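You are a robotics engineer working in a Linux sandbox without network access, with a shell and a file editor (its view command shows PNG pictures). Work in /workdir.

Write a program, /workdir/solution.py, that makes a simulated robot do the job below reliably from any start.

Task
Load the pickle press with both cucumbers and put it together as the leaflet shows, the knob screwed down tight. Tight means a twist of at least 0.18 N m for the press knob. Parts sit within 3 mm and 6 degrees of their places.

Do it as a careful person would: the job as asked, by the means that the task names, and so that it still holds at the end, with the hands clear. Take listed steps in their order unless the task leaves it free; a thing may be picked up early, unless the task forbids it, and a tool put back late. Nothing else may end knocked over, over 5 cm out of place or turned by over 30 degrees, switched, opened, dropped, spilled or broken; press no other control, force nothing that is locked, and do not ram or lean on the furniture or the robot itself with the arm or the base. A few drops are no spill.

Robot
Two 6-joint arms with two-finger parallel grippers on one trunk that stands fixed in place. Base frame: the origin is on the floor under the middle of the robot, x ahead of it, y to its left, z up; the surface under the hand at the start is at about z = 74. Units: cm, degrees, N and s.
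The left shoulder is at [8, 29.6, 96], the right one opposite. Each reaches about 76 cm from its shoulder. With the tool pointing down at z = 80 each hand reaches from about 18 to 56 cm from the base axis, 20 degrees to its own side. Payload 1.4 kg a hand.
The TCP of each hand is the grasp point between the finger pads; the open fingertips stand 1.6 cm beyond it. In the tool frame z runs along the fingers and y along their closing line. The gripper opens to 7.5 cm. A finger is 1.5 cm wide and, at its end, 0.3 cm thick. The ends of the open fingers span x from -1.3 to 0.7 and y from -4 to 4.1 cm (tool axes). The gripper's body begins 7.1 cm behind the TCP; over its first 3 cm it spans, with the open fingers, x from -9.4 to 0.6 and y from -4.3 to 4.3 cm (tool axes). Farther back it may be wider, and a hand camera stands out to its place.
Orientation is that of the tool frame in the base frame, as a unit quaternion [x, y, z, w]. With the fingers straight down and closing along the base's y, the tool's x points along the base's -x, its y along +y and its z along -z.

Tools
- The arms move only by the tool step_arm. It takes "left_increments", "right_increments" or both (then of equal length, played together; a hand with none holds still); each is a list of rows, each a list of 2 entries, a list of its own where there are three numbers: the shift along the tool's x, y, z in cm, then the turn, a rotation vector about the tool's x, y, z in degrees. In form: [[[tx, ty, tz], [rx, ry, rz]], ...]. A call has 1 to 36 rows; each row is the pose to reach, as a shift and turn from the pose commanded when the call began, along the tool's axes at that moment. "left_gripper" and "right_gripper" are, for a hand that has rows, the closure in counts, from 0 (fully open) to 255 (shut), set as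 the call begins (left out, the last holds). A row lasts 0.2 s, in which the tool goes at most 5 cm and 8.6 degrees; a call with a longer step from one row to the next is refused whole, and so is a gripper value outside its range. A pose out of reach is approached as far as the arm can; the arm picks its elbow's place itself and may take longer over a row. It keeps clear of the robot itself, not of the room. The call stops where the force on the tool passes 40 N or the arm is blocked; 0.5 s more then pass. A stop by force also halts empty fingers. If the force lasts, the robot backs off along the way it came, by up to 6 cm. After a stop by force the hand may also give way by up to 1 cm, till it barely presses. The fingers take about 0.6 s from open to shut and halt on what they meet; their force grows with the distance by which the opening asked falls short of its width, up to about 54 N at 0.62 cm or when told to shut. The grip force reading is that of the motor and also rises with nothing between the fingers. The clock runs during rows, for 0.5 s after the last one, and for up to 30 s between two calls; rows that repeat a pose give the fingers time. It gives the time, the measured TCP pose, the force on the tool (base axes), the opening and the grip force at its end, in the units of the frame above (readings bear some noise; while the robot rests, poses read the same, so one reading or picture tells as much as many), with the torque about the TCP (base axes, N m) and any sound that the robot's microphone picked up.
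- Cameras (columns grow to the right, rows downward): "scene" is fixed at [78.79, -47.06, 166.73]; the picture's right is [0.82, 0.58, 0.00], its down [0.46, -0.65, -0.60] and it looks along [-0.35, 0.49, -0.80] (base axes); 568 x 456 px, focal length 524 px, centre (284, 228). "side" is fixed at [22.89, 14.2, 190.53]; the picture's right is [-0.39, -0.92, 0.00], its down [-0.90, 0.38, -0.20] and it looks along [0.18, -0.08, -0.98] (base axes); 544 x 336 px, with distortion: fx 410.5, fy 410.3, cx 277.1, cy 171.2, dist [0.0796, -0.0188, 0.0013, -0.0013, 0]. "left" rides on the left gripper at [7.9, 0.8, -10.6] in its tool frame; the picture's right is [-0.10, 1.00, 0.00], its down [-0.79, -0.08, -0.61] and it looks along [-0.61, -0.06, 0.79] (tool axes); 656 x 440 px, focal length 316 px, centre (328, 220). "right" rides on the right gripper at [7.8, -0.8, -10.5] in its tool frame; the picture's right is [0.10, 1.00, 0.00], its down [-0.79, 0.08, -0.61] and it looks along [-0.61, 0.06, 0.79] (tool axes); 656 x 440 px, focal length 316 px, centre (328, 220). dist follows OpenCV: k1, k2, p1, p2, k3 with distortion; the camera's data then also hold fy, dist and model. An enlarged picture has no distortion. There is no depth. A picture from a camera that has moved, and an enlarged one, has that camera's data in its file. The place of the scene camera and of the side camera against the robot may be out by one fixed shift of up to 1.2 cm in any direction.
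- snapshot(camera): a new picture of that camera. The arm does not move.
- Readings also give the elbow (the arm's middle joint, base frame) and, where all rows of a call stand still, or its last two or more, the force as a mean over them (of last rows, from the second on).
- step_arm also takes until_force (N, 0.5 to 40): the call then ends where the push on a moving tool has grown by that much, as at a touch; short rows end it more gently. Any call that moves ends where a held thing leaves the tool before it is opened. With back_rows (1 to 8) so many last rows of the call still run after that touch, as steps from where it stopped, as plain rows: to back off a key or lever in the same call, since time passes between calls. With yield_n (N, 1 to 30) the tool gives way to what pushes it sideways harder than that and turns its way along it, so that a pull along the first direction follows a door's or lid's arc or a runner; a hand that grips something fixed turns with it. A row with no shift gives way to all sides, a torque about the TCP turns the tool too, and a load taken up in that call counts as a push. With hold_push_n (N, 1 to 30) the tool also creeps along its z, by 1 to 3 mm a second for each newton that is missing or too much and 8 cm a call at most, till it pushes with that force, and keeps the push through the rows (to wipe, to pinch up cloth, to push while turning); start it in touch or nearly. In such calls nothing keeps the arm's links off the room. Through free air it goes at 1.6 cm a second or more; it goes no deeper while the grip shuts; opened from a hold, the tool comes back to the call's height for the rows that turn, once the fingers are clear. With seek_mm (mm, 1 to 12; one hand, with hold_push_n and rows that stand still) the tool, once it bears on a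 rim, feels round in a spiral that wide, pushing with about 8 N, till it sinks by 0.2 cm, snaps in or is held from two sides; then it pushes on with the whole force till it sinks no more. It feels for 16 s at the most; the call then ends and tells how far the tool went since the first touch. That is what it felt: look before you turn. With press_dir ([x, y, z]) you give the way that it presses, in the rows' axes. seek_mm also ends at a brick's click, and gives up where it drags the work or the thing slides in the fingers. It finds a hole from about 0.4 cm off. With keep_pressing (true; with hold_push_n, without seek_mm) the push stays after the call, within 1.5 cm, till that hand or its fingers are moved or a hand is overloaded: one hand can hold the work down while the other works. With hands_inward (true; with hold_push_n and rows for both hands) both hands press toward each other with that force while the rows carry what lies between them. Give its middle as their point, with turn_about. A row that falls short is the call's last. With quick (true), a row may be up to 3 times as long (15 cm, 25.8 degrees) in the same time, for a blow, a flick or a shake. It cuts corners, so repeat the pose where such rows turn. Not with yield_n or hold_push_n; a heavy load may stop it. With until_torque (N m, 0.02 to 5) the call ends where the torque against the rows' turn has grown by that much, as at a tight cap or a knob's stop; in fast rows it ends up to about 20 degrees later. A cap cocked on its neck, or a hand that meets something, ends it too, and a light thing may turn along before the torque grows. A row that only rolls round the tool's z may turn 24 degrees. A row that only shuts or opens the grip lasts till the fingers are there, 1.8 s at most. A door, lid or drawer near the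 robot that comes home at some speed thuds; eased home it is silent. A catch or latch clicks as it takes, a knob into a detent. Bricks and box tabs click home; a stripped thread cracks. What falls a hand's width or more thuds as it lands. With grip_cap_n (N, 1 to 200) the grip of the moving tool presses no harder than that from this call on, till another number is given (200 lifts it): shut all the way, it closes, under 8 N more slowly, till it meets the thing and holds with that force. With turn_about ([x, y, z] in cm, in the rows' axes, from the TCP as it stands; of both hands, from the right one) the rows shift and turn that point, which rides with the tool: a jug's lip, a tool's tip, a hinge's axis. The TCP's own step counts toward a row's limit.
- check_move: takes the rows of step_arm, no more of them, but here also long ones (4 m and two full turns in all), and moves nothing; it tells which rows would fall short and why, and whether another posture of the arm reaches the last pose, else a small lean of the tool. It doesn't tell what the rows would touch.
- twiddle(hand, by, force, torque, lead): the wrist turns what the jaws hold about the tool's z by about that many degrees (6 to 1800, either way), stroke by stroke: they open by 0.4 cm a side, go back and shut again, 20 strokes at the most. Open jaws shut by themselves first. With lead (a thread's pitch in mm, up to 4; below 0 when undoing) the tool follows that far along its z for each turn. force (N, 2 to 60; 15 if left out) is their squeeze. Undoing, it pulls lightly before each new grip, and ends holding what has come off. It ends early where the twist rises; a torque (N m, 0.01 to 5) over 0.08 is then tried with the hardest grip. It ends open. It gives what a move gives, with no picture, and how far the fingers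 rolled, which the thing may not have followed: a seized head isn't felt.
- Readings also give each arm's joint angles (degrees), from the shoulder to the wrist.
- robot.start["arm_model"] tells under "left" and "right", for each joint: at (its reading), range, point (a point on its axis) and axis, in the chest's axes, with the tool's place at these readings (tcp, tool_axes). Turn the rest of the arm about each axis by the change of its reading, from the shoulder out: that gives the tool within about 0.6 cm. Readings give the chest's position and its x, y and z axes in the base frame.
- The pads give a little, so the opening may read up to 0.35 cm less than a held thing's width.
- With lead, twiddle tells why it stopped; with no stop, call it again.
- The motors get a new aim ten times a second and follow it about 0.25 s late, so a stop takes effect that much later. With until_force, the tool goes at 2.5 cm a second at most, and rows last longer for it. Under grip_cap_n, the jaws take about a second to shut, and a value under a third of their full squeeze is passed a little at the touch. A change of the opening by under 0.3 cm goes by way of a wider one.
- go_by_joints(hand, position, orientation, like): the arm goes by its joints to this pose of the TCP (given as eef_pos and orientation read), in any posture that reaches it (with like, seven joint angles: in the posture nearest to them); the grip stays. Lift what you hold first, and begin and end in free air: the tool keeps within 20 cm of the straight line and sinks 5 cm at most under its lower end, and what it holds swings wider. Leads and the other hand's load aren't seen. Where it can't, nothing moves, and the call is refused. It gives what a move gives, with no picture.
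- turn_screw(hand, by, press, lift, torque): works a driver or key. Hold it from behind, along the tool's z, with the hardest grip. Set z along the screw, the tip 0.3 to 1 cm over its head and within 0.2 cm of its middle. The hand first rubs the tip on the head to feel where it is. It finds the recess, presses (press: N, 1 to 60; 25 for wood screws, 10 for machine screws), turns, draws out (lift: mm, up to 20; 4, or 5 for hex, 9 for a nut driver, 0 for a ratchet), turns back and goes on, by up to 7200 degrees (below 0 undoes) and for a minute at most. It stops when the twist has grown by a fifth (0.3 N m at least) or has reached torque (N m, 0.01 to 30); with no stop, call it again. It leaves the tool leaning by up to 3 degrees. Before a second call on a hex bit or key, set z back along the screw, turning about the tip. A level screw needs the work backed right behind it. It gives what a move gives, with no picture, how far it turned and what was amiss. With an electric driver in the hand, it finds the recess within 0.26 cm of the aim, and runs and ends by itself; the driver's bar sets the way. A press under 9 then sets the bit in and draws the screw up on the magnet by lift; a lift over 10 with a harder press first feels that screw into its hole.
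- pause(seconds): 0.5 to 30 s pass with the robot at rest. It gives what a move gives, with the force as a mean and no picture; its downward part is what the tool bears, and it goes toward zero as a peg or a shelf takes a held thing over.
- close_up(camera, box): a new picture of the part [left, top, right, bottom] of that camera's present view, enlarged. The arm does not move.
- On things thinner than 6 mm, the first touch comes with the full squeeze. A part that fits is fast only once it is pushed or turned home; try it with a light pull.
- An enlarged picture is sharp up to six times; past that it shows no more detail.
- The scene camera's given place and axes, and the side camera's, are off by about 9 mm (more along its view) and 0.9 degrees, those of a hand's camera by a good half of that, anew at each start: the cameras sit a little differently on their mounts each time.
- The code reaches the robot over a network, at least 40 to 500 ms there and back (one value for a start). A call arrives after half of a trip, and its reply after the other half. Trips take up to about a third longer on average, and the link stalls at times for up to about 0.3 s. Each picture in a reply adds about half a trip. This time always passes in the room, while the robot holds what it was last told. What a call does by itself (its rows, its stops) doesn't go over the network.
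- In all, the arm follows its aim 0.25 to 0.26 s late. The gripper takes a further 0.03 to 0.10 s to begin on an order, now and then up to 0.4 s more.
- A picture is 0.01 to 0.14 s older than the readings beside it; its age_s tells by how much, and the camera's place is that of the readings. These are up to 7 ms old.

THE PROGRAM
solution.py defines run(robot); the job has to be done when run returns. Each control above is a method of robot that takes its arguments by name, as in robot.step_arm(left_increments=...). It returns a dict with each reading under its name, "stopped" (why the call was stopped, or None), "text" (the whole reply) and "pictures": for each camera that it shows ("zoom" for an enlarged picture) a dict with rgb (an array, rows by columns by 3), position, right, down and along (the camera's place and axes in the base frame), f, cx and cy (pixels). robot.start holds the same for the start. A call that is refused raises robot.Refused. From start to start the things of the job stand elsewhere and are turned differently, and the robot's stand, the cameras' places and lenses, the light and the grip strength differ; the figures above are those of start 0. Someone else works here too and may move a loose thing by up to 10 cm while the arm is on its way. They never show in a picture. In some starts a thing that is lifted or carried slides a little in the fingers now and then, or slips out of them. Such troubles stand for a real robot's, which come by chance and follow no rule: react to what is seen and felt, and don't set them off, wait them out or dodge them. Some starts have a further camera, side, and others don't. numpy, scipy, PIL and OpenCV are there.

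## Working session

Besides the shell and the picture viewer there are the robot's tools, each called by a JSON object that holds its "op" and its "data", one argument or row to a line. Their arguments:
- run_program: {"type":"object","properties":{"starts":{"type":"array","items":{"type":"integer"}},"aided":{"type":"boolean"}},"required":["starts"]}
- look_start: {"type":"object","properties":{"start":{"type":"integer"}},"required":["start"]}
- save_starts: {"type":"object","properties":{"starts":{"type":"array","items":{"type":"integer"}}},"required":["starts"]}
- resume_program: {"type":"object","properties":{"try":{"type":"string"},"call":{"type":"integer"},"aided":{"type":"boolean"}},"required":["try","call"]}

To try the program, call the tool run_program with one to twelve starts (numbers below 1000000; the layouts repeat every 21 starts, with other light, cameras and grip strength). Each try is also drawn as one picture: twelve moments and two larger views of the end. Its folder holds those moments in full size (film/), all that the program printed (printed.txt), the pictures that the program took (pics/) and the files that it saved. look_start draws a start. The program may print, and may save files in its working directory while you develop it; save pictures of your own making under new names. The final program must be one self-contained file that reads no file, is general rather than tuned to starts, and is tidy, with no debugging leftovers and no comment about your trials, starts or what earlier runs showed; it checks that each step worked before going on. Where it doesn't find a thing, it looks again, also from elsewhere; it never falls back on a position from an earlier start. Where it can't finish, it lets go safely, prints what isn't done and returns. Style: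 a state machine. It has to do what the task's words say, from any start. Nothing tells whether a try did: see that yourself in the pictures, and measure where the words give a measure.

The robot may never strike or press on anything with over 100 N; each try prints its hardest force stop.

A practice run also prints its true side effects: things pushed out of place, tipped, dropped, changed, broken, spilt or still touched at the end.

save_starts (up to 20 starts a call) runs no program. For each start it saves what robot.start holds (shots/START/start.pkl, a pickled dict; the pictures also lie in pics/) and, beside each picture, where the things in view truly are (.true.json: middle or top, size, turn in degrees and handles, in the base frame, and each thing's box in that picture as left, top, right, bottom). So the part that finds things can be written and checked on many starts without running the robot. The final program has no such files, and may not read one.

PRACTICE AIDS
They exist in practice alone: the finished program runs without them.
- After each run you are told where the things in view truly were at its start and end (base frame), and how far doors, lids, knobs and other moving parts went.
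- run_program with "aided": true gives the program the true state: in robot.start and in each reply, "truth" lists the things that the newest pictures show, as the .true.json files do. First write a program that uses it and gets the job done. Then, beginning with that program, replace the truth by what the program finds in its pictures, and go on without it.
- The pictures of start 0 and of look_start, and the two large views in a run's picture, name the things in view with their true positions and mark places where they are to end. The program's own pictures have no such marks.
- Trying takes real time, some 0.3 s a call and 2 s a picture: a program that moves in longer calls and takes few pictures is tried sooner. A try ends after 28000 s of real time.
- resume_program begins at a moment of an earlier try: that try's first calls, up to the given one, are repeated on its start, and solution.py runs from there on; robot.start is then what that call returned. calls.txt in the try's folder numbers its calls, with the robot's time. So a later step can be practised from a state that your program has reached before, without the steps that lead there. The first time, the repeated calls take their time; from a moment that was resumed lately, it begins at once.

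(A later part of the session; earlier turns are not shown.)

```bash
cd /workdir && ls && wc -l src/*.py dev/*.py && cat src/a_base.py src/b_view.py src/c_models.py
```

```text
__pycache__
build.sh
dev
mont.py
pics
py
resume.sh
runs
shots
solution.py
src
start0
tmp
    92 src/a_base.py
    76 src/b_view.py
   161 src/c_models.py
   122 src/d_fit.py
   316 src/e_arm.py
    53 src/f_calib.py
   141 src/g_parts.py
   193 src/h_eyes.py
   148 src/i_plan.py
    38 src/j_moves.py
   360 src/k_job.py
    50 dev/an0.py
    24 dev/col.py
    62 dev/debug.py
    19 dev/e1.py
    45 dev/e2.py
    24 dev/e3.py
    25 dev/fit1.py
    39 dev/fit2.py
    38 dev/fit3.py
    49 dev/fit4.py
    76 dev/kin0.py
    17 dev/lay.py
    33 dev/lib.py
    27 dev/pl.py
     5 dev/setd.py
    16 dev/srch.py
    28 dev/t1.py
    14 dev/t2.py
    20 dev/t3.py
  2311 total
"""Load a pickle press with two cucumbers and assemble it: plate, sleeve, lid, knob.

Lengths are in cm, angles in degrees, forces in N.  Poses are 4x4 matrices; a part's own
frame has its origin at the middle of its foot, with z up (a cucumber's lies at its middle).
"""
from functools import lru_cache
from itertools import product

import cv2
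import numpy as np
from scipy.spatial import ConvexHull
from scipy.spatial.transform import Rotation

TABLE_Z = 74.0
TRAY_FLOOR = 0.4
UP = np.array([0.0, 0.0, 1.0])


# ---------------------------------------------------------------- geometry

def rot(vector):
    """Rotation matrix of a rotation vector in degrees."""
    return cv2.Rodrigues(np.radians(np.asarray(vector, float)))[0]


def rotvec(matrix):
    return np.degrees(Rotation.from_matrix(matrix).as_rotvec())


def rot_z(angle):
    return rot([0, 0, angle])


def pose(position=(0, 0, 0), rotation=None):
    result = np.eye(4)
    result[:3, 3] = position
    if rotation is not None:
        result[:3, :3] = rotation
    return result


def inv(frame):
    return pose(-frame[:3, :3].T @ frame[:3, 3], frame[:3, :3].T)


def apply(frame, points):
    return np.asarray(points, float) @ frame[:3, :3].T + frame[:3, 3]


def nudged(frame, step):
    """The frame shifted by step[:3] and turned about its origin by step[3:], in base axes."""
    return pose(frame[:3, 3] + step[:3], rot(step[3:]) @ frame[:3, :3])


def shifted(frame, shift):
    return pose(frame[:3, 3] + shift, frame[:3, :3])


def difference(frame, origin):
    """The step that nudges origin onto frame."""
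    return np.r_[frame[:3, 3] - origin[:3, 3], rotvec(frame[:3, :3] @ origin[:3, :3].T)]


def norm(vector):
    return float(np.linalg.norm(vector))


def unit(vectors):
    vectors = np.asarray(vectors, float)
    return vectors / (np.linalg.norm(vectors, axis=-1, keepdims=True) + 1e-9)


def wrap(angle, period=360.0):
    return (angle + period / 2) % period - period / 2


def bearing(vector):
    return float(np.degrees(np.arctan2(vector[1], vector[0])))


def yaw_of(frame):
    return bearing(frame[:3, 0])


def lean_of(frame):
    """Angle between the frame's z and the vertical."""
    return float(np.degrees(np.arccos(np.clip(frame[2, 2], -1, 1))))


def levelled(frame):
    return pose(frame[:3, 3], rot_z(yaw_of(frame)))


# ---------------------------------------------------------------- pictures

LIGHT, DARK, GREY, RED, YELLOW, GREEN, PALE, RIDGE = range(8)
WOOD = np.array([1.0, 0.75, 0.5], np.float32)


class View:
    """A picture with its camera's pose, split into one channel for each kind of surface."""

    def __init__(self, picture, frame, gain=None):
        self.frame = frame
        self.f = picture["f"]
        self.centre = np.array([picture["cx"], picture["cy"]]) - 0.5
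        self.rgb = np.ascontiguousarray(picture["rgb"])
        if picture.get("dist") is not None:
            matrix = np.array([[self.f, 0, self.centre[0]], [0, self.f, self.centre[1]], [0, 0, 1]])
            self.rgb = cv2.undistort(self.rgb, matrix, np.array(picture["dist"], float))
        self.size = np.array(self.rgb.shape[1::-1])
        self.hidden = np.zeros(self.rgb.shape[:2], np.uint8)
        self.gain = self.balance_on_table() if gain is None else gain
        r, g, b = self.planes = cv2.split(cv2.GaussianBlur(self.rgb * self.gain, (0, 0), 0.8))
        light = 0.2 * r + 0.4 * g + 0.6 * b
        grey = 3.0 * np.clip((g - r) / (r + 0.1), -0.45, 0.1)
        self.channels = [light, -light, grey, 0.8 * (r - 1.5 * g), 0.9 * g + 0.1 * r - 1.5 * b,
                         2.0 * (g - 0.55 * r - 0.6 * b), 1.5 * b - 0.5 * r, light]

    def balance_on_table(self):
        """Colour gains that bring the table top to a fixed shade."""
        x, y = np.meshgrid(np.arange(24, 66, 0.7), np.arange(-45, 65, 0.7))
        pixels = self.project(np.c_[x.ravel(), y.ravel(), np.full(x.size, TABLE_Z)])
        u, v = pixels[self.shows(pixels)].astype(int).T
        colours = self.rgb[v, u].astype(np.float32) + 1
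        r, g, b = colours.T
        wood = colours[(r > 70) & (g > 0.58 * r) & (g < 0.9 * r) & (b > 0.4 * g) & (b < 0.8 * g)]
        return WOOD / np.median(wood, axis=0) if len(wood) > 50 else np.full(3, 1 / 150, np.float32)

    @property
    def eye(self):
        return self.frame[:3, 3]

    def project(self, points):
        local = (np.asarray(points, float) - self.eye) @ self.frame[:3, :3]
        return local[..., :2] / np.maximum(local[..., 2:], 0.05) * self.f + self.centre

    def on_level(self, pixels, z):
        """Where the rays through these pixels meet the height z."""
        flat = (np.asarray(pixels, float) - self.centre) / self.f
        rays = np.concatenate([flat, np.ones_like(flat[..., :1])], axis=-1) @ self.frame[:3, :3].T
        return self.eye + rays * (z - self.eye[2]) / np.minimum(rays[..., 2:], -1e-3)

    def scale(self, point):
        """Pixels to the cm at this point."""
        return self.f / max((point - self.eye) @ self.frame[:3, 2], 1.0)

    def shows(self, pixels, margin=2):
        inside = np.all((pixels >= margin) & (pixels <= self.size - 1 - margin), axis=-1)
        at = np.clip(pixels, 0, self.size - 1).astype(int)
        return inside & (self.hidden[at[..., 1], at[..., 0]] == 0)

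    def hide(self, corners, margin=0.0):
        """Mark the part of the picture that a convex body covers."""
        corners = corners[(corners - self.eye) @ self.frame[:3, 2] > 1.0]
        if len(corners) >= 3:
            hull = cv2.convexHull(self.project(corners).round().astype(np.int32))
            width = int(np.clip(2 * margin * self.scale(corners.mean(axis=0)), 1, 200))
            cv2.fillConvexPoly(self.hidden, hull, 1)
            cv2.polylines(self.hidden, [hull], True, 1, width)


def sample(image, pixels):
    """Interpolated values of an image at an array of pixels of any shape."""
    flat = pixels.reshape(len(pixels), -1, 2).astype(np.float32)
    values = cv2.remap(image, flat, None, cv2.INTER_LINEAR, borderMode=cv2.BORDER_REPLICATE)
    return values.reshape(pixels.shape[:-1])


# ---------------------------------------------------------------- outlines of the parts
# An outline is an array of edge samples for a given eye, one to a row: point, tangent, the
# way in which the channel falls, channel, and whether the eye can see the sample.

D = dict(tub_l=9.49, tub_w=6.735, tub_h=5.9, tub_r=1.3, tub_t=0.24, post_r=0.585, post_h=10.0, tip_r=0.48, rib1=1.4, rib2=5.0, rib_z=0.77,
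         foot_in=0.14, foot_z=0.19,
         plate_l=8.7, plate_w=5.95, plate_t=0.4, dot_r=0.16, hub_r=1.3, hub_h=2.8, bore=0.645, bore_z=2.8,
         lid_l=9.7, lid_w=6.95, lid_z0=0.63, lid_z1=0.81, collar_r=2.0, collar_h=2.2, lid_bore=1.275, lid_bore_z=2.15,
         sleeve_r=1.2, sleeve_h=2.73, sl_top_r=1.2, sl_foot_r=1.2, sl_bore=0.672, sl_bore_z=2.73,
         knob_r=2.35, knob_lobe=0.117, knob_z0=2.0, knob_z1=3.2, stem_r=1.2, cuke_r=1.228, cuke_l=5.9, cuke_tip=1.95,
         f0x=0.651,f0y=-0.023,f0z=1.336, f1x=0.790,f1y=0.224,f1z=1.247, f2x=0.768,f2y=0.725,f2z=-1.440, f3x=0.810,f3y=2.294,f3z=-5.280, f4x=0.506,f4y=2.494,f4z=-6.448,
         f5x=-0.713,f5y=-0.046,f5z=0.968,f6x=-5.315,f6y=0.183,f6z=-4.544)


def edge(points, tangents, outward, channel, seen=True):
    rows = np.empty((len(points), 11))
    rows[:, 0:3], rows[:, 3:6], rows[:, 6:9] = points, tangents, outward
    rows[:, 9], rows[:, 10] = channel, seen
    return rows


def line(start, end, outward, channel, count, seen=True):
    start, end = np.array(start, float), np.array(end, float)
    along = (np.arange(count)[:, None] + 0.5) / count
    return edge(start + along * (end - start), unit(end - start), outward, channel, seen)


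def circle(radius, count, lobe=0.0):
    """Points and outward normals of a level circle, or of a six-lobed one."""
    angle = (np.arange(count) + 0.5) * 2 * np.pi / count
    radial = np.c_[np.cos(angle), np.sin(angle), np.zeros(count)]
    radii = (radius + lobe * np.cos(6 * angle))[:, None]
    slope = (6 * lobe * np.sin(6 * angle))[:, None]
    return radial * radii, unit(radial * radii + np.cross(UP, radial) * slope)


def rectangle(half_length, half_width, corner=0.3):
    """Points and outward normals of a level rectangle's sides, without the corners."""
    points, normals = [], []
    for sign in (-1, 1):
        for x in np.linspace(corner - half_length, half_length - corner, 22):
            points.append([x, sign * half_width, 0])
            normals.append([0, sign, 0])
        for y in np.linspace(corner - half_width, half_width - corner, 16):
            points.append([sign * half_length, y, 0])
            normals.append([sign, 0, 0])
    return np.array(points), np.array(normals, float)


def facing(shape, eye):
    points, normals = shape
    return np.sum((eye - points) * normals, axis=1) > 0


def ring(shape, z, channel, seen=True, sign=1):
    points, normals = shape
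    return edge(points + z * UP, np.cross(UP, normals), sign * normals, channel, seen)


def prism(shape, bottom, top, channel, eye):
    """The level edges of an upright prism's silhouette."""
    near = facing(shape, eye)
    return np.vstack([ring(shape, bottom, channel, near == (eye[2] > bottom)),
                      ring(shape, top, channel, near != (eye[2] > top))])


def flanks(radius, bottom, top, channel, eye, count):
    """The two upright edges of a cylinder's silhouette."""
    spread = np.degrees(np.arccos(min(radius / max(norm(eye[:2]), 1e-6), 1.0)))
    sides = [rot_z(bearing(eye) + sign * spread)[:, 0] for sign in (-1, 1)]
    return np.vstack([line(radius * side + bottom * UP, radius * side + top * UP, side, channel, count,
                           spread > 30) for side in sides])


def under(rows, eye, z, half_size, round_cover=False):
    """Hide the samples that a level cover at the height z keeps from the eye."""
    points = rows[:, :3]
    crossing = (points + (eye - points) * ((z - points[:, 2]) / (eye[2] - points[:, 2] + 1e-9))[:, None])[:, :2]
    reach = np.linalg.norm(crossing / half_size, ord=2 if round_cover else np.inf, axis=1)
    rows[:, 10] *= ~((points[:, 2] < z) & (eye[2] > z) & (reach < 1))
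    return rows


def post_outline(eye, bottom):
    tip = circle(D["tip_r"], 16)
    return np.vstack([flanks(D["post_r"], bottom, 9.7, PALE, eye, 16),
                      ring(tip, D["post_h"], PALE, tip[1] @ unit(eye * [1, 1, 0]) < -0.6)])


def wall_outline(eye):
    outer = rectangle(D["tub_l"], D["tub_w"], 1.5)
    inner = rectangle(D["tub_l"] - D["tub_t"], D["tub_w"] - D["tub_t"], 1.5)
    foot = rectangle(D["tub_l"] - D["foot_in"], D["tub_w"] - D["foot_in"], 1.5)
    near = facing(outer, eye)
    steep = np.sum((eye - outer[0]) * outer[1], axis=1) < 0.1 * eye[2]
    return np.vstack([ring(outer, D["tub_h"], GREY, ~near), ring(inner, D["tub_h"], GREY, ~steep, -1),
                      ring(foot, D["foot_z"], GREY, ~steep)[::2]])


def tub_outline(eye):
    ribs = [line([-6, y, D["rib_z"]], [6, y, D["rib_z"]], [0, 1, 0], RIDGE, 12)
            for y in (-D["rib2"], -D["rib1"], D["rib1"], D["rib2"])]
    return np.vstack([wall_outline(eye), post_outline(eye, 2.0)] + ribs)


def plate_outline(eye):
    dots = np.array([(1.8 * i, 1.8 * j + 0.9, 0) for i in range(-4, 5) for j in range(-3, 3)
                     if abs(i) > 1 or j not in (-1, 0)])
    points, normals = circle(D["dot_r"], 4)
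    holes = (dots[:, None] + points).reshape(-1, 3), np.tile(normals, (len(dots), 1))
    holes = under(ring(holes, D["plate_t"], DARK, norm(eye) < 60), eye, D["hub_h"], D["hub_r"] + 0.2, True)
    return np.vstack([ring(rectangle(D["plate_l"], D["plate_w"]), D["plate_t"], LIGHT),
                      ring(circle(D["bore"], 16), D["bore_z"], DARK), holes])


def lid_outline(eye):
    return np.vstack([prism(rectangle(D["lid_l"], D["lid_w"]), D["lid_z0"], D["lid_z1"], RED, eye),
                      ring(circle(D["lid_bore"], 32), D["lid_bore_z"], RED, True, -1)])


def sleeve_outline(eye):
    top, foot = circle(D["sl_top_r"], 40), circle(D["sl_foot_r"], 40)
    return np.vstack([ring(top, D["sleeve_h"], YELLOW, ~facing(top, eye)), ring(foot, 0, YELLOW, facing(foot, eye)),
                      flanks(D["sleeve_r"], 0.1, 2.7, YELLOW, eye, 10),
                      ring(circle(D["sl_bore"], 24), D["sl_bore_z"], YELLOW, True, -1)])


def knob_outline(eye):
    stem = circle(D["stem_r"], 32)
    below = np.vstack([ring(stem, 0, GREY, facing(stem, eye)), flanks(D["stem_r"], 0.1, 1.8, GREY, eye, 6)])
    return np.vstack([prism(circle(D["knob_r"], 72, D["knob_lobe"]), D["knob_z0"], D["knob_z1"], PALE, eye),
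                      under(below, eye, D["knob_z0"], 2.6, True)])


def cucumber_outline(eye):
    side = unit(np.cross([1, 0, 0], eye))
    toward = np.cross(side, [1, 0, 0])
    offset = min(D["cuke_r"] / norm(eye[1:]), 0.9)
    tip = np.array([D["cuke_tip"], D["cuke_r"], D["cuke_r"]])
    angle = np.radians(np.linspace(-60, 60, 7))[:, None]
    rows = []
    for sign in (-1, 1):
        out = sign * side * np.sqrt(1 - offset ** 2) + toward * offset
        end = np.array([sign * D["cuke_l"], 0, 0])
        rows.append(line(D["cuke_r"] * out - end, D["cuke_r"] * out + end, out, GREEN, 20))
        sight = unit((eye - end) / tip)
        cap = sign * np.cos(angle) * np.cross(sight, side) + np.sin(angle) * side
        rows.append(edge(end + tip * cap, tip * np.cross(sight, cap), cap, GREEN))
    return np.vstack(rows)


def finger_outline(opening):
    rows = []
    for sign in (-1, 1):
        v = [np.array([D[f"f{i}x"], sign * (D[f"f{i}y"] + opening / 2), D[f"f{i}z"]]) for i in range(7)]
        out = np.array([0, sign, 0])
        rows += [line(v[0], v[1], [1, 0, 1], DARK, 4), line(v[1], v[2], out, DARK, 14), line(v[2], v[3], out, DARK, 14),
                 line(v[3], v[4], out, DARK, 4), line(v[0], v[5], -out, DARK, 8), line(v[5], v[6], -out, DARK, 14)]
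    return np.vstack(rows)
```

```bash
cd /workdir && cat src/d_fit.py src/e_arm.py
```

```text
# ---------------------------------------------------------------- fitting outlines to pictures

class Fit:
    """A pose found in pictures, with the share of the outline in view and the share of that which matched."""

    def __init__(self, frame, match=0.0, in_view=0.0, spread=None):
        self.frame, self.match, self.in_view = frame, match, in_view
        self.spread = np.full(6, np.inf) if spread is None else spread

    def good(self, match=0.6, in_view=0.45):
        return self.match >= match and self.in_view >= in_view


def projected_outline(view, outline, frame):
    """Points, channels, pixels and outward pixel normals of the samples that face the camera."""
    rows = outline(apply(inv(frame), view.eye))
    rows = rows[rows[:, 10] > 0]
    pixels = view.project(apply(frame, rows[:, :3]))
    along = unit(view.project(apply(frame, rows[:, :3] + 0.02 * rows[:, 3:6])) - pixels)
    outward = view.project(apply(frame, rows[:, :3] + 0.02 * rows[:, 6:9])) - pixels
    normals = np.c_[-along[:, 1], along[:, 0]]
    normals *= np.where(np.sum(normals * outward, axis=1) < 0, -1, 1)[:, None]
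    return rows[:, :3], rows[:, 9].astype(int), pixels, normals


def find_edges(view, outline, frame, reach):
    """Search across the outline, up to reach pixels each way, for the edge that each sample stands for."""
    points, channels, pixels, normals = projected_outline(view, outline, frame)
    offsets = np.arange(-np.ceil(reach) - 1, np.ceil(reach) + 2)
    along = np.c_[-normals[:, 1], normals[:, 0]]
    grid = (pixels[:, None, None] + offsets[None, :, None, None] * normals[:, None, None]
            + np.array([-2.0, 0, 2.0])[None, None, :, None] * along[:, None, None])
    response = np.zeros((len(points), len(offsets)))
    for channel in np.unique(channels):
        pick = channels == channel
        image, at, across = view.channels[channel], grid[pick], normals[pick, None, None]
        if channel == RIDGE:
            width = max(2.0, 0.25 * view.scale(frame[:3, 3]))
            sides = [sample(image, at + sign * width * across).mean(axis=2) for sign in (-1, 1)]
            response[pick] = sample(image, at).mean(axis=2) - 0.5 * (np.maximum(*sides) + np.mean(sides, axis=0))
        else:
            response[pick] = (sample(image, at - 1.2 * across) - sample(image, at + 1.2 * across)).mean(axis=2)
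    middle = response[:, 1:-1]
    peaks = (middle >= response[:, :-2]) & (middle > response[:, 2:])
    best = np.argmax(middle * peaks * np.exp(-0.7 * (offsets[1:-1] / reach) ** 2), axis=1)
    index = np.arange(len(points))
    before, peak, after = (response[index, best + k] for k in range(3))
    shift = offsets[best + 1] + np.clip(0.5 * (after - before) / np.maximum(2 * peak - before - after, 1e-6), -1, 1)
    targets = pixels + shift[:, None] * normals
    in_view = view.shows(pixels)
    found = in_view & view.shows(targets) & peaks[index, best] & (peak > 0.025)
    return points[found], targets[found], normals[found], np.minimum(peak[found] / 0.08, 1.0), in_view


def solve_pose(matches, frame, prior, sigma):
    """Robust least squares on matches (view, points, pixels, normals, weights, tolerance in pixels)."""
    stiffness = np.diag(1 / np.asarray(sigma, float) ** 2)
    for _ in range(4):
        hessian, gradient = stiffness.copy(), stiffness @ difference(prior, frame)
        for view, points, targets, normals, weights, tolerance in matches:
            world = apply(frame, points)
            local = (world - view.eye) @ view.frame[:3, :3]
            depth = np.maximum(local[:, 2:], 0.5)
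            slope = np.c_[normals, -np.sum(normals * local[:, :2] / depth, axis=1)] * view.f / depth
            slope = slope @ view.frame[:3, :3].T
            jacobian = np.c_[slope, np.radians(np.cross(world - frame[:3, 3], slope))]
            residual = np.sum((targets - view.project(world)) * normals, axis=1)
            weight = weights / tolerance ** 2 / (1 + (residual / tolerance) ** 2) ** 2
            hessian += jacobian.T @ (jacobian * weight[:, None])
            gradient += jacobian.T @ (residual * weight)
        frame = nudged(frame, np.linalg.solve(hessian, gradient))
    return frame, np.sqrt(np.diag(np.linalg.inv(hessian)))


def refine(views, outline, guess, sigma, reach=0.6):
    """Pull the outline onto the edges within reach (cm) of it; sigma is how well the guess is known."""
    frame, spread = guess, None
    for share in (1.0, 0.8, 0.55, 0.35, 0.2, 0.1, 0.0):
        matches = []
        for view in views:
            scale = view.scale(frame[:3, 3])
            pixels = float(np.clip(max(share * reach, 0.06) * scale, 2.5, 60))
            matches.append((view, *find_edges(view, outline, frame, pixels)[:4], 0.5 * pixels))
        frame, spread = solve_pose(matches, frame, guess, np.asarray(sigma) * (1 + 2 * share))
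    return judged(views, outline, frame, spread)


def judged(views, outline, frame, spread=None):
    """How well the outline at this pose lies on edges."""
    matched = seen = total = 0
    for view in views:
        tolerance = max(1.2, 0.05 * view.scale(frame[:3, 3]))
        points, targets, _, weights, in_view = find_edges(view, outline, frame, 3 * tolerance)
        close = np.linalg.norm(targets - view.project(apply(frame, points)), axis=1) < tolerance
        matched, seen, total = matched + np.sqrt(weights[close]).sum(), seen + in_view.sum(), total + len(in_view)
    return Fit(frame, matched / max(seen, 1), seen / max(total, 1), spread)


def sweep(view, outline, guess, span, step, turns):
    """Try the outline on a level grid round the guess and at each turn; gives the best score and pose."""
    gap = max(1.5, 0.8 * step * view.scale(guess[:3, 3]))
    ticks = np.arange(-np.ceil(span / step), np.ceil(span / step) + 1) * step
    shifts = np.array([[x, y, 0] for x in ticks for y in ticks])
    soft, best = {}, (-np.inf, guess)
    for turn in turns:
        frame = nudged(guess, np.array([0, 0, 0, 0, 0, turn]))
        points, channels, _, normals = (part[::2] for part in projected_outline(view, outline, frame))
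        pixels = view.project(apply(frame, points)[:, None] + shifts[None])
        gain = np.zeros(pixels.shape[:2])
        for channel in np.unique(channels):
            if channel not in soft:
                soft[channel] = cv2.GaussianBlur(view.channels[channel], (0, 0), 0.3 * gap)
            pick = channels == channel
            inner, outer = (sample(soft[channel], pixels[pick] + sign * gap * normals[pick, None]) for sign in (-1, 1))
            gain[pick] = 2 * sample(soft[channel], pixels[pick]) - inner - outer if channel == RIDGE else inner - outer
        shown = view.shows(pixels)
        scores = np.sum(np.tanh(gain / 0.2) * shown, axis=0) / (0.6 * shown.sum(axis=0) + 0.4 * len(points))
        if scores.max() > best[0]:
            best = (float(scores.max()), shifted(frame, shifts[scores.argmax()]))
    return best


# ---------------------------------------------------------------- the arms

JOINTS = [0, 1, 3, 4, 5, 6]
FULL_OPENING = 7.5
MAX_ROWS = 36
FINGERS_DOWN = np.diag([-1.0, 1.0, -1.0])

# What may set the true tool apart from the readings, as mean and spread: joint offsets, sag
# under the arm's weight, backlash, the seat of the arm's base and that of the tool.
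ERROR_MEAN = np.r_[np.zeros(6), 0, 0.03, 0.06, 0.2, 0, 0, -0.12, 0, 0, -0.03, -0.08, -0.03, np.zeros(12)]
ERROR_SIGMA = np.r_[0.6, 0.9, 0.9, 2.4, 1.8, 1.8, 0.01, 0.06, 0.1, 0.15, 0.1, 0.01, np.full(6, 0.05),
                    0.6, 0.5, 0.6, 0.4, 0.9, 0.01, 0.08, 0.08, 0.08, 0.3, 0.3, 0.3]


class Trouble(Exception):
    """A step did not go as it should."""


class Dropped(Trouble):
    """The held thing has left the fingers."""


def angle_about(axis, start, end):
    start, end = (v - axis * (axis @ v) for v in (start, end))
    return np.degrees(np.arctan2(np.linalg.det([axis, start, end]), start @ end))


def tool_axes(heading, tilt):
    """Fingers that close level and point down, swung forward by tilt toward the heading."""
    return rot_z(heading) @ rot([0, -tilt, 0]) @ FINGERS_DOWN


class Chain:
    """Kinematics of one arm: a base turn, three parallel pitches, a wrist swing and a roll."""

    def __init__(self, start, side):
        model = start["arm_model"][side]
        chest = pose(start["chest position"], np.array(start["chest axes"]).T)
        self.home = np.array(model["at"])[JOINTS]
        self.limits = np.array(model["range"])[JOINTS]
        self.points = apply(chest, np.array(model["point"])[JOINTS])
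        self.axes = unit(np.array(model["axis"])[JOINTS] @ chest[:3, :3].T)
        self.tool = pose(apply(chest, model["tcp"]), rot(rotvec(chest[:3, :3] @ np.array(model["tool_axes"]).T)))
        self.base = self.points[0]
        self.wrist = self.points[5] + self.axes[5] * (self.axes[5] @ (self.points[4] - self.points[5]))

    def links(self, joints):
        """Tool pose, and the joints' axes and points."""
        frame, axes, points = np.eye(4), [], []
        for axis, point, angle in zip(self.axes, self.points, joints - self.home):
            axes.append(frame[:3, :3] @ axis)
            points.append(apply(frame, point))
            turn = rot(axis * angle)
            frame = frame @ pose(point - turn @ point, turn)
        return frame @ self.tool, np.array(axes), np.array(points)

    def forward(self, joints):
        return self.links(joints)[0]

    def inverse(self, frame):
        """Joint angles for a tool pose; one that is too far off comes out with the elbow past its stop."""
        turn, pitch, _, _, swing, roll = self.axes
        _, shoulder, elbow, hand, _, _ = self.points
        motion = frame @ inv(self.tool)
        wrist = apply(motion, self.wrist)
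        d1 = angle_about(turn, self.wrist - self.base, wrist - self.base)
        back = rot(-d1 * turn)
        rest, wrist = back @ motion[:3, :3], self.base + back @ (wrist - self.base)
        sideways = np.arcsin(np.clip(pitch @ rest @ roll, -1, 1)) - np.arcsin(pitch @ roll)
        d5 = np.degrees(sideways) * np.sign(np.linalg.det([pitch, swing, roll]))
        swung = rot(d5 * swing)
        total = angle_about(pitch, swung @ roll, rest @ roll)
        pitched = rot(total * pitch)
        d6 = angle_about(roll, swing, (pitched @ swung).T @ rest @ swing)
        upper, lower = elbow - shoulder, hand - elbow
        reach = wrist - pitched @ (self.wrist - hand) - shoulder
        cosine = (reach @ reach - upper @ upper - lower @ lower) / (2 * norm(upper) * norm(lower))
        d3 = np.degrees(np.arccos(np.clip(cosine, -1, 1))) - angle_about(pitch, upper, lower)
        d2 = angle_about(pitch, upper + rot(d3 * pitch) @ lower, reach)
        joints = wrap(self.home + [d1, d2, d3, total - d2 - d3, d5, d6])
        joints[2] -= 100 * max(cosine - 1, 0)
        return joints

    def room(self, joints):
        """Degrees to the nearest joint stop, stretched elbow or shoulder folded back onto the trunk."""
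        return min(np.min(joints - self.limits[:, 0]), np.min(self.limits[:, 1] - joints),
                   0.5 * (joints[2] - 20), joints[1] + 25)


class Arm:
    """One arm with its gripper and camera.  Poses going in and out are true ones, not readings."""

    def __init__(self, link, side):
        self.link, self.side = link, side
        self.sign = 1 if side == "left" else -1
        self.chain = Chain(link.start, side)
        self.errors = ERROR_MEAN.copy()
        self.joints = self.chain.home
        self.play = np.zeros(6)
        self.read(link.start)
        self.command = self.chain.forward(self.joints)
        self.friction = np.array([0.25, 1.2, 0.7, 0.6, 0.62, 0.62])
        self.droop = np.zeros(6)
        self.heading = np.zeros(6)
        self.given_mount = inv(self.chain.tool) @ camera_frame(link.start["pictures"][side])
        self.mount = self.given_mount
        self.holding = False

    def read(self, reply):
        """Take in a reply; the finely read tool position sharpens the coarsely read joint angles."""
        joints = np.array(reply[self.side + "_joint angles"])[JOINTS]
        frame, axes, points = self.chain.links(joints)
        jacobian = np.radians(np.cross(axes, frame[:3, 3] - points)).T
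        miss = reply[self.side + "_eef_pos"] - frame[:3, 3]
        self.note_joints(joints + jacobian.T @ np.linalg.solve(jacobian @ jacobian.T + 0.05 * np.eye(3), miss))
        self.opening = reply[self.side + "_gripper_width"]
        self.torque = np.array(reply[self.side + "_torque"])

    def note_joints(self, joints):
        self.play = np.clip(self.play + (joints - self.joints) / 0.15, -1, 1)
        self.joints = joints

    def model(self, joints, play, about=None):
        """True tool pose at these readings; with a point, also how its pose changes with each error."""
        frame, axes, points = self.chain.links(joints)
        masses = [(1.2, apply(frame, [-4, 0, -13]), 6), (1.6, 0.25 * points[2] + 0.75 * points[3], 3),
                  (1.4, 0.5 * (points[1] + points[2]), 2)]
        load = sum(0.098 * mass * np.sum(np.cross(UP, at - points) * axes, axis=1) * (np.arange(6) < carried_by)
                   for mass, at, carried_by in masses)
        offset, sag, backlash, base, tool = self.errors.reshape(5, 6)
        seat = pose(self.chain.base)
        frame = (nudged(seat, base) @ inv(seat) @ self.chain.forward(joints + offset + sag * load + backlash * play)
                 @ nudged(np.eye(4), tool))
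        if about is None:
            return frame

        def turns(directions, centres):
            return np.c_[np.radians(np.cross(directions, about - centres)), directions]

        by_joint, own = turns(axes, points), frame[:3, :3].T
        return frame, np.vstack([by_joint, by_joint * load[:, None], by_joint * play[:, None],
                                 np.eye(3, 6), turns(np.eye(3), self.chain.base),
                                 own @ np.eye(3, 6), turns(own, frame[:3, 3])]).T

    @property
    def frame(self):
        return self.model(self.joints, self.play)

    def joints_for(self, frame, play=None, rounds=3):
        aim = frame
        for _ in range(rounds):
            joints = self.chain.inverse(aim)
            truly = self.model(joints, self.play if play is None else play)
            aim = frame @ inv(truly) @ self.chain.forward(joints)
        return self.chain.inverse(aim)

    def reach_to(self, point):
        return norm((point - self.chain.base)[:2])

    def follow(self, path, rest=2, free=True, push=None, **options):
        """Run through joint angles, a row each, leading every joint by its friction.

        In free air, what is still missing at the end corrects the friction and droop.  A push gives
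        for each row a further lead of the joints, with which the tool bears on something.
        """
        aims, anchor, play, last = [], self.joints.copy(), self.play, self.joints
        for index, joints in enumerate(path):
            ahead = path[min(index + 1, len(path) - 1)] - anchor
            step = np.where(np.abs(joints - anchor) > 0.08, joints - anchor, ahead)
            moving = np.abs(step) > 0.08
            self.heading = np.where(moving, np.sign(step), self.heading)
            anchor = np.where(moving, joints, anchor)
            play, last = np.clip(play + (joints - last) / 0.15, -1, 1), joints
            aim = joints + self.heading * self.friction + self.droop + (0 if push is None else push[index])
            aims.append(np.clip(aim, self.chain.limits[:, 0] + 0.3, self.chain.limits[:, 1] - 0.3))
        travelled = np.ptp(np.vstack([self.joints, *path]), axis=0)
        self.send([self.chain.forward(aim) for aim in aims + aims[-1:] * rest], **options)
        if free:
            self.play = play
            miss = np.clip(path[-1] - self.joints, -0.7, 0.7) * (travelled > 0.5)
            self.friction = np.clip(self.friction + 0.2 * miss * self.heading, 0.1, [0.7, 2.0, 1.4, 1.2, 1.1, 1.1])
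            self.droop += 0.25 * miss

    def send(self, frames, **options):
        for first in range(0, len(frames), MAX_ROWS):
            batch = frames[first:first + MAX_ROWS]
            steps = [inv(self.command) @ frame for frame in batch]
            rows = [[step[:3, 3].tolist(), rotvec(step[:3, :3]).tolist()] for step in steps]
            reply = self.link.call("step_arm", **{self.side + "_increments": rows}, **options)
            self.command = batch[-1]
            if reply["stopped"] or "out of reach" in reply["text"]:
                note("STOP", reply["stopped"], [l for l in reply["text"].split("\n") if "out of reach" in l])
                self.regain_command(reply)
                self.check_hold(reply)
                raise Trouble(f"the {self.side} arm stopped short ({reply['stopped'] or 'out of reach'})")
            self.check_hold(reply)

    def check_hold(self, reply):
        if self.holding and (self.opening < 0.25 or "left the tool" in (reply["stopped"] or "")):
            self.holding = False
            raise Dropped(f"it slipped out of the {self.side} hand")

    def regain_command(self, reply):
        """After a stop the robot is commanded to where it stands; after any other shortfall, make that so."""
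        if "now the measured one" not in reply["text"]:
            reply = self.link.call("pause", seconds=0.5)
            self.link.call("go_by_joints", hand=self.side, position=reply[self.side + "_eef_pos"],
                           orientation=reply[self.side + "_orientation"], like=reply[self.side + "_joint angles"])
        self.command = pose(reply[self.side + "_eef_pos"],
                            Rotation.from_quat(reply[self.side + "_orientation"]).as_matrix())
        self.heading = np.zeros(6)

    def swing_path(self, start, goal):
        """Rows along a straight run in joint space, eased at both ends."""
        probes = [self.chain.forward(start + share * (goal - start)) for share in np.linspace(0, 1, 7)]
        steps = np.array([difference(b, a) for a, b in zip(probes, probes[1:])])
        rows = 6 * max(np.linalg.norm(steps[:, :3], axis=1).max() / 3.2,
                       np.linalg.norm(steps[:, 3:], axis=1).max() / 6.0, np.abs(goal - start).max() / 48)
        ticks = np.arange(int(np.ceil(rows)) + 3) + 0.3
        speed = np.minimum(np.minimum(ticks, ticks[::-1]) / 2, 1)
        return [start + share * (goal - start) for share in np.cumsum(speed) / speed.sum()]

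    def line_path(self, start, goal, speed):
        step = difference(goal, start)
        count = max(2, int(np.ceil(max(norm(step[:3]) / (0.2 * speed), norm(step[3:]) / 3.0))))
        path = [self.joints_for(nudged(start, step * (k + 1) / count)) for k in range(count)]
        if min(self.chain.room(joints) for joints in path) < -2:
            raise Trouble(f"the {self.side} arm cannot reach that far")
        return path

    def line_to(self, goal, speed=5.0, start=None, **options):
        self.follow(self.line_path(self.frame if start is None else start, goal, speed), **options)

    def trim(self, goal, point, tolerance=0.04, tries=8):
        """Aim by the wrist alone, so that a dip of the shoulder will bring a point of the tool to its goal.

        The joints stick and slip, so each try takes a run-up, and only with the joints that are still off.
        """
        for remaining in range(tries, -1, -1):
            place = apply(self.frame, point)
            frame, change = self.model(self.joints, self.play, place)
            miss = np.r_[apply(goal, point) - place, difference(goal, frame)[5]]
            step = np.zeros(6)
            step[3:] = np.linalg.solve(change[np.ix_([0, 1, 2, 5], [1, 3, 4, 5])], miss)[1:]
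            note("   trim", miss.round(2), step[3:].round(2))
            step *= np.abs(step) * [0, 0, 0, 0.31, 0.31, 0.16] > tolerance
            self.heading = np.zeros(6)
            if not step.any() or not remaining:
                return
            if np.abs(step).max() > 5:
                raise Trouble(f"the {self.side} hand is held off its way")
            joints, run_up = self.joints + step, np.sign(step) * np.maximum(np.abs(step), 0.6)
            self.follow([joints - share * run_up for share in (1, 1, 0.7, 0.4, 0.2, 0)], rest=1)

    def dip(self, depth):
        """Lower the tool by the shoulder alone, which keeps the other joints stuck where they were trimmed."""
        frame, change = self.model(self.joints, self.play, self.frame[:3, 3])
        step = np.eye(6)[1] * -depth / change[2, 1]
        self.follow([self.joints + share * step for share in np.linspace(0, 1, 7)[1:]], free=False)

    def set_opening(self, opening, rows=3, **options):
        closure = int(np.clip(round(255 * (1 - opening / FULL_OPENING)), 0, 255))
        self.holding = False
        self.send([self.command] * rows, **{self.side + "_gripper": closure}, **options)

    def squeeze(self, force):
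        self.set_opening(0.0, rows=7, grip_cap_n=force)

    def bodies(self):
        """Corners of the convex pieces of the hand and the arm."""
        frame, points = self.frame, self.chain.links(self.joints)[2]
        limb = box_corners((-3.5, -3.5, -3.5), (3.5, 3.5, 3.5))
        return ([apply(frame, piece) for piece in hand_pieces(self.opening)]
                + [np.vstack([points[k] + limb, points[k + 1] + limb]) for k in (1, 2, 3)])


def hand_pieces(opening):
    """Corners of the hand's convex pieces in the tool frame: two for each finger, their rail, wrist and camera."""
    finger = np.array([(0.8, -0.05, 1.5), (0.8, 0.3, 1.5), (-0.8, -0.05, 1.2), (-0.8, 0.3, 1.2),
                       (0.8, 0, -1.4), (0.8, 0.8, -1.4), (-2.9, 0, -1.4), (-2.9, 0.8, -1.4),
                       (0.8, 2.4, -5.3), (0.6, 2.6, -6.5), (0.6, 0, -6.5), (-7.0, 0, -6.5), (-9.4, 0.5, -5.5),
                       (-9.4, 2.5, -5.5)]) + [0, opening / 2, 0]
    camera = np.array([(-1, 0.5, -11.7), (-1, 0.5, -13), (8.9, 2.1, -9.9), (10.2, 2.1, -11.8), (8.4, 2.1, -13.3)])
    return [piece * [1, sign, 1] for sign in (-1, 1) for piece in (finger[:8], finger[4:])] + [
        box_corners((-9.4, -4.5, -10.5), (0.6, 4.5, -6.5)), box_corners((-7.8, -3.3, -24), (-1.2, 3.3, -10)),
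        np.vstack([camera, camera * [1, -1, 1]])]


def box_corners(low, high):
    return np.array(np.meshgrid(*zip(low, high)), float).reshape(3, -1).T


def camera_frame(picture):
    return pose(picture["position"], rot(rotvec(np.array([picture[k] for k in ("right", "down", "along")]).T)))


class Link:
    """The robot's controls; keeps the arms' readings fresh."""

    def __init__(self, robot):
        self.robot, self.start = robot, robot.start
        self.arms = {side: Arm(self, side) for side in ("left", "right")}

    def call(self, control, **arguments):
        count_call()
        try:
            reply = getattr(self.robot, control)(**arguments)
        except self.robot.Refused as refusal:
            raise Trouble(f"{control} was refused: {refusal}") from None
        keep_truth(reply)
        if "left_eef_pos" in reply:
            for arm in self.arms.values():
                arm.read(reply)
        return reply
```

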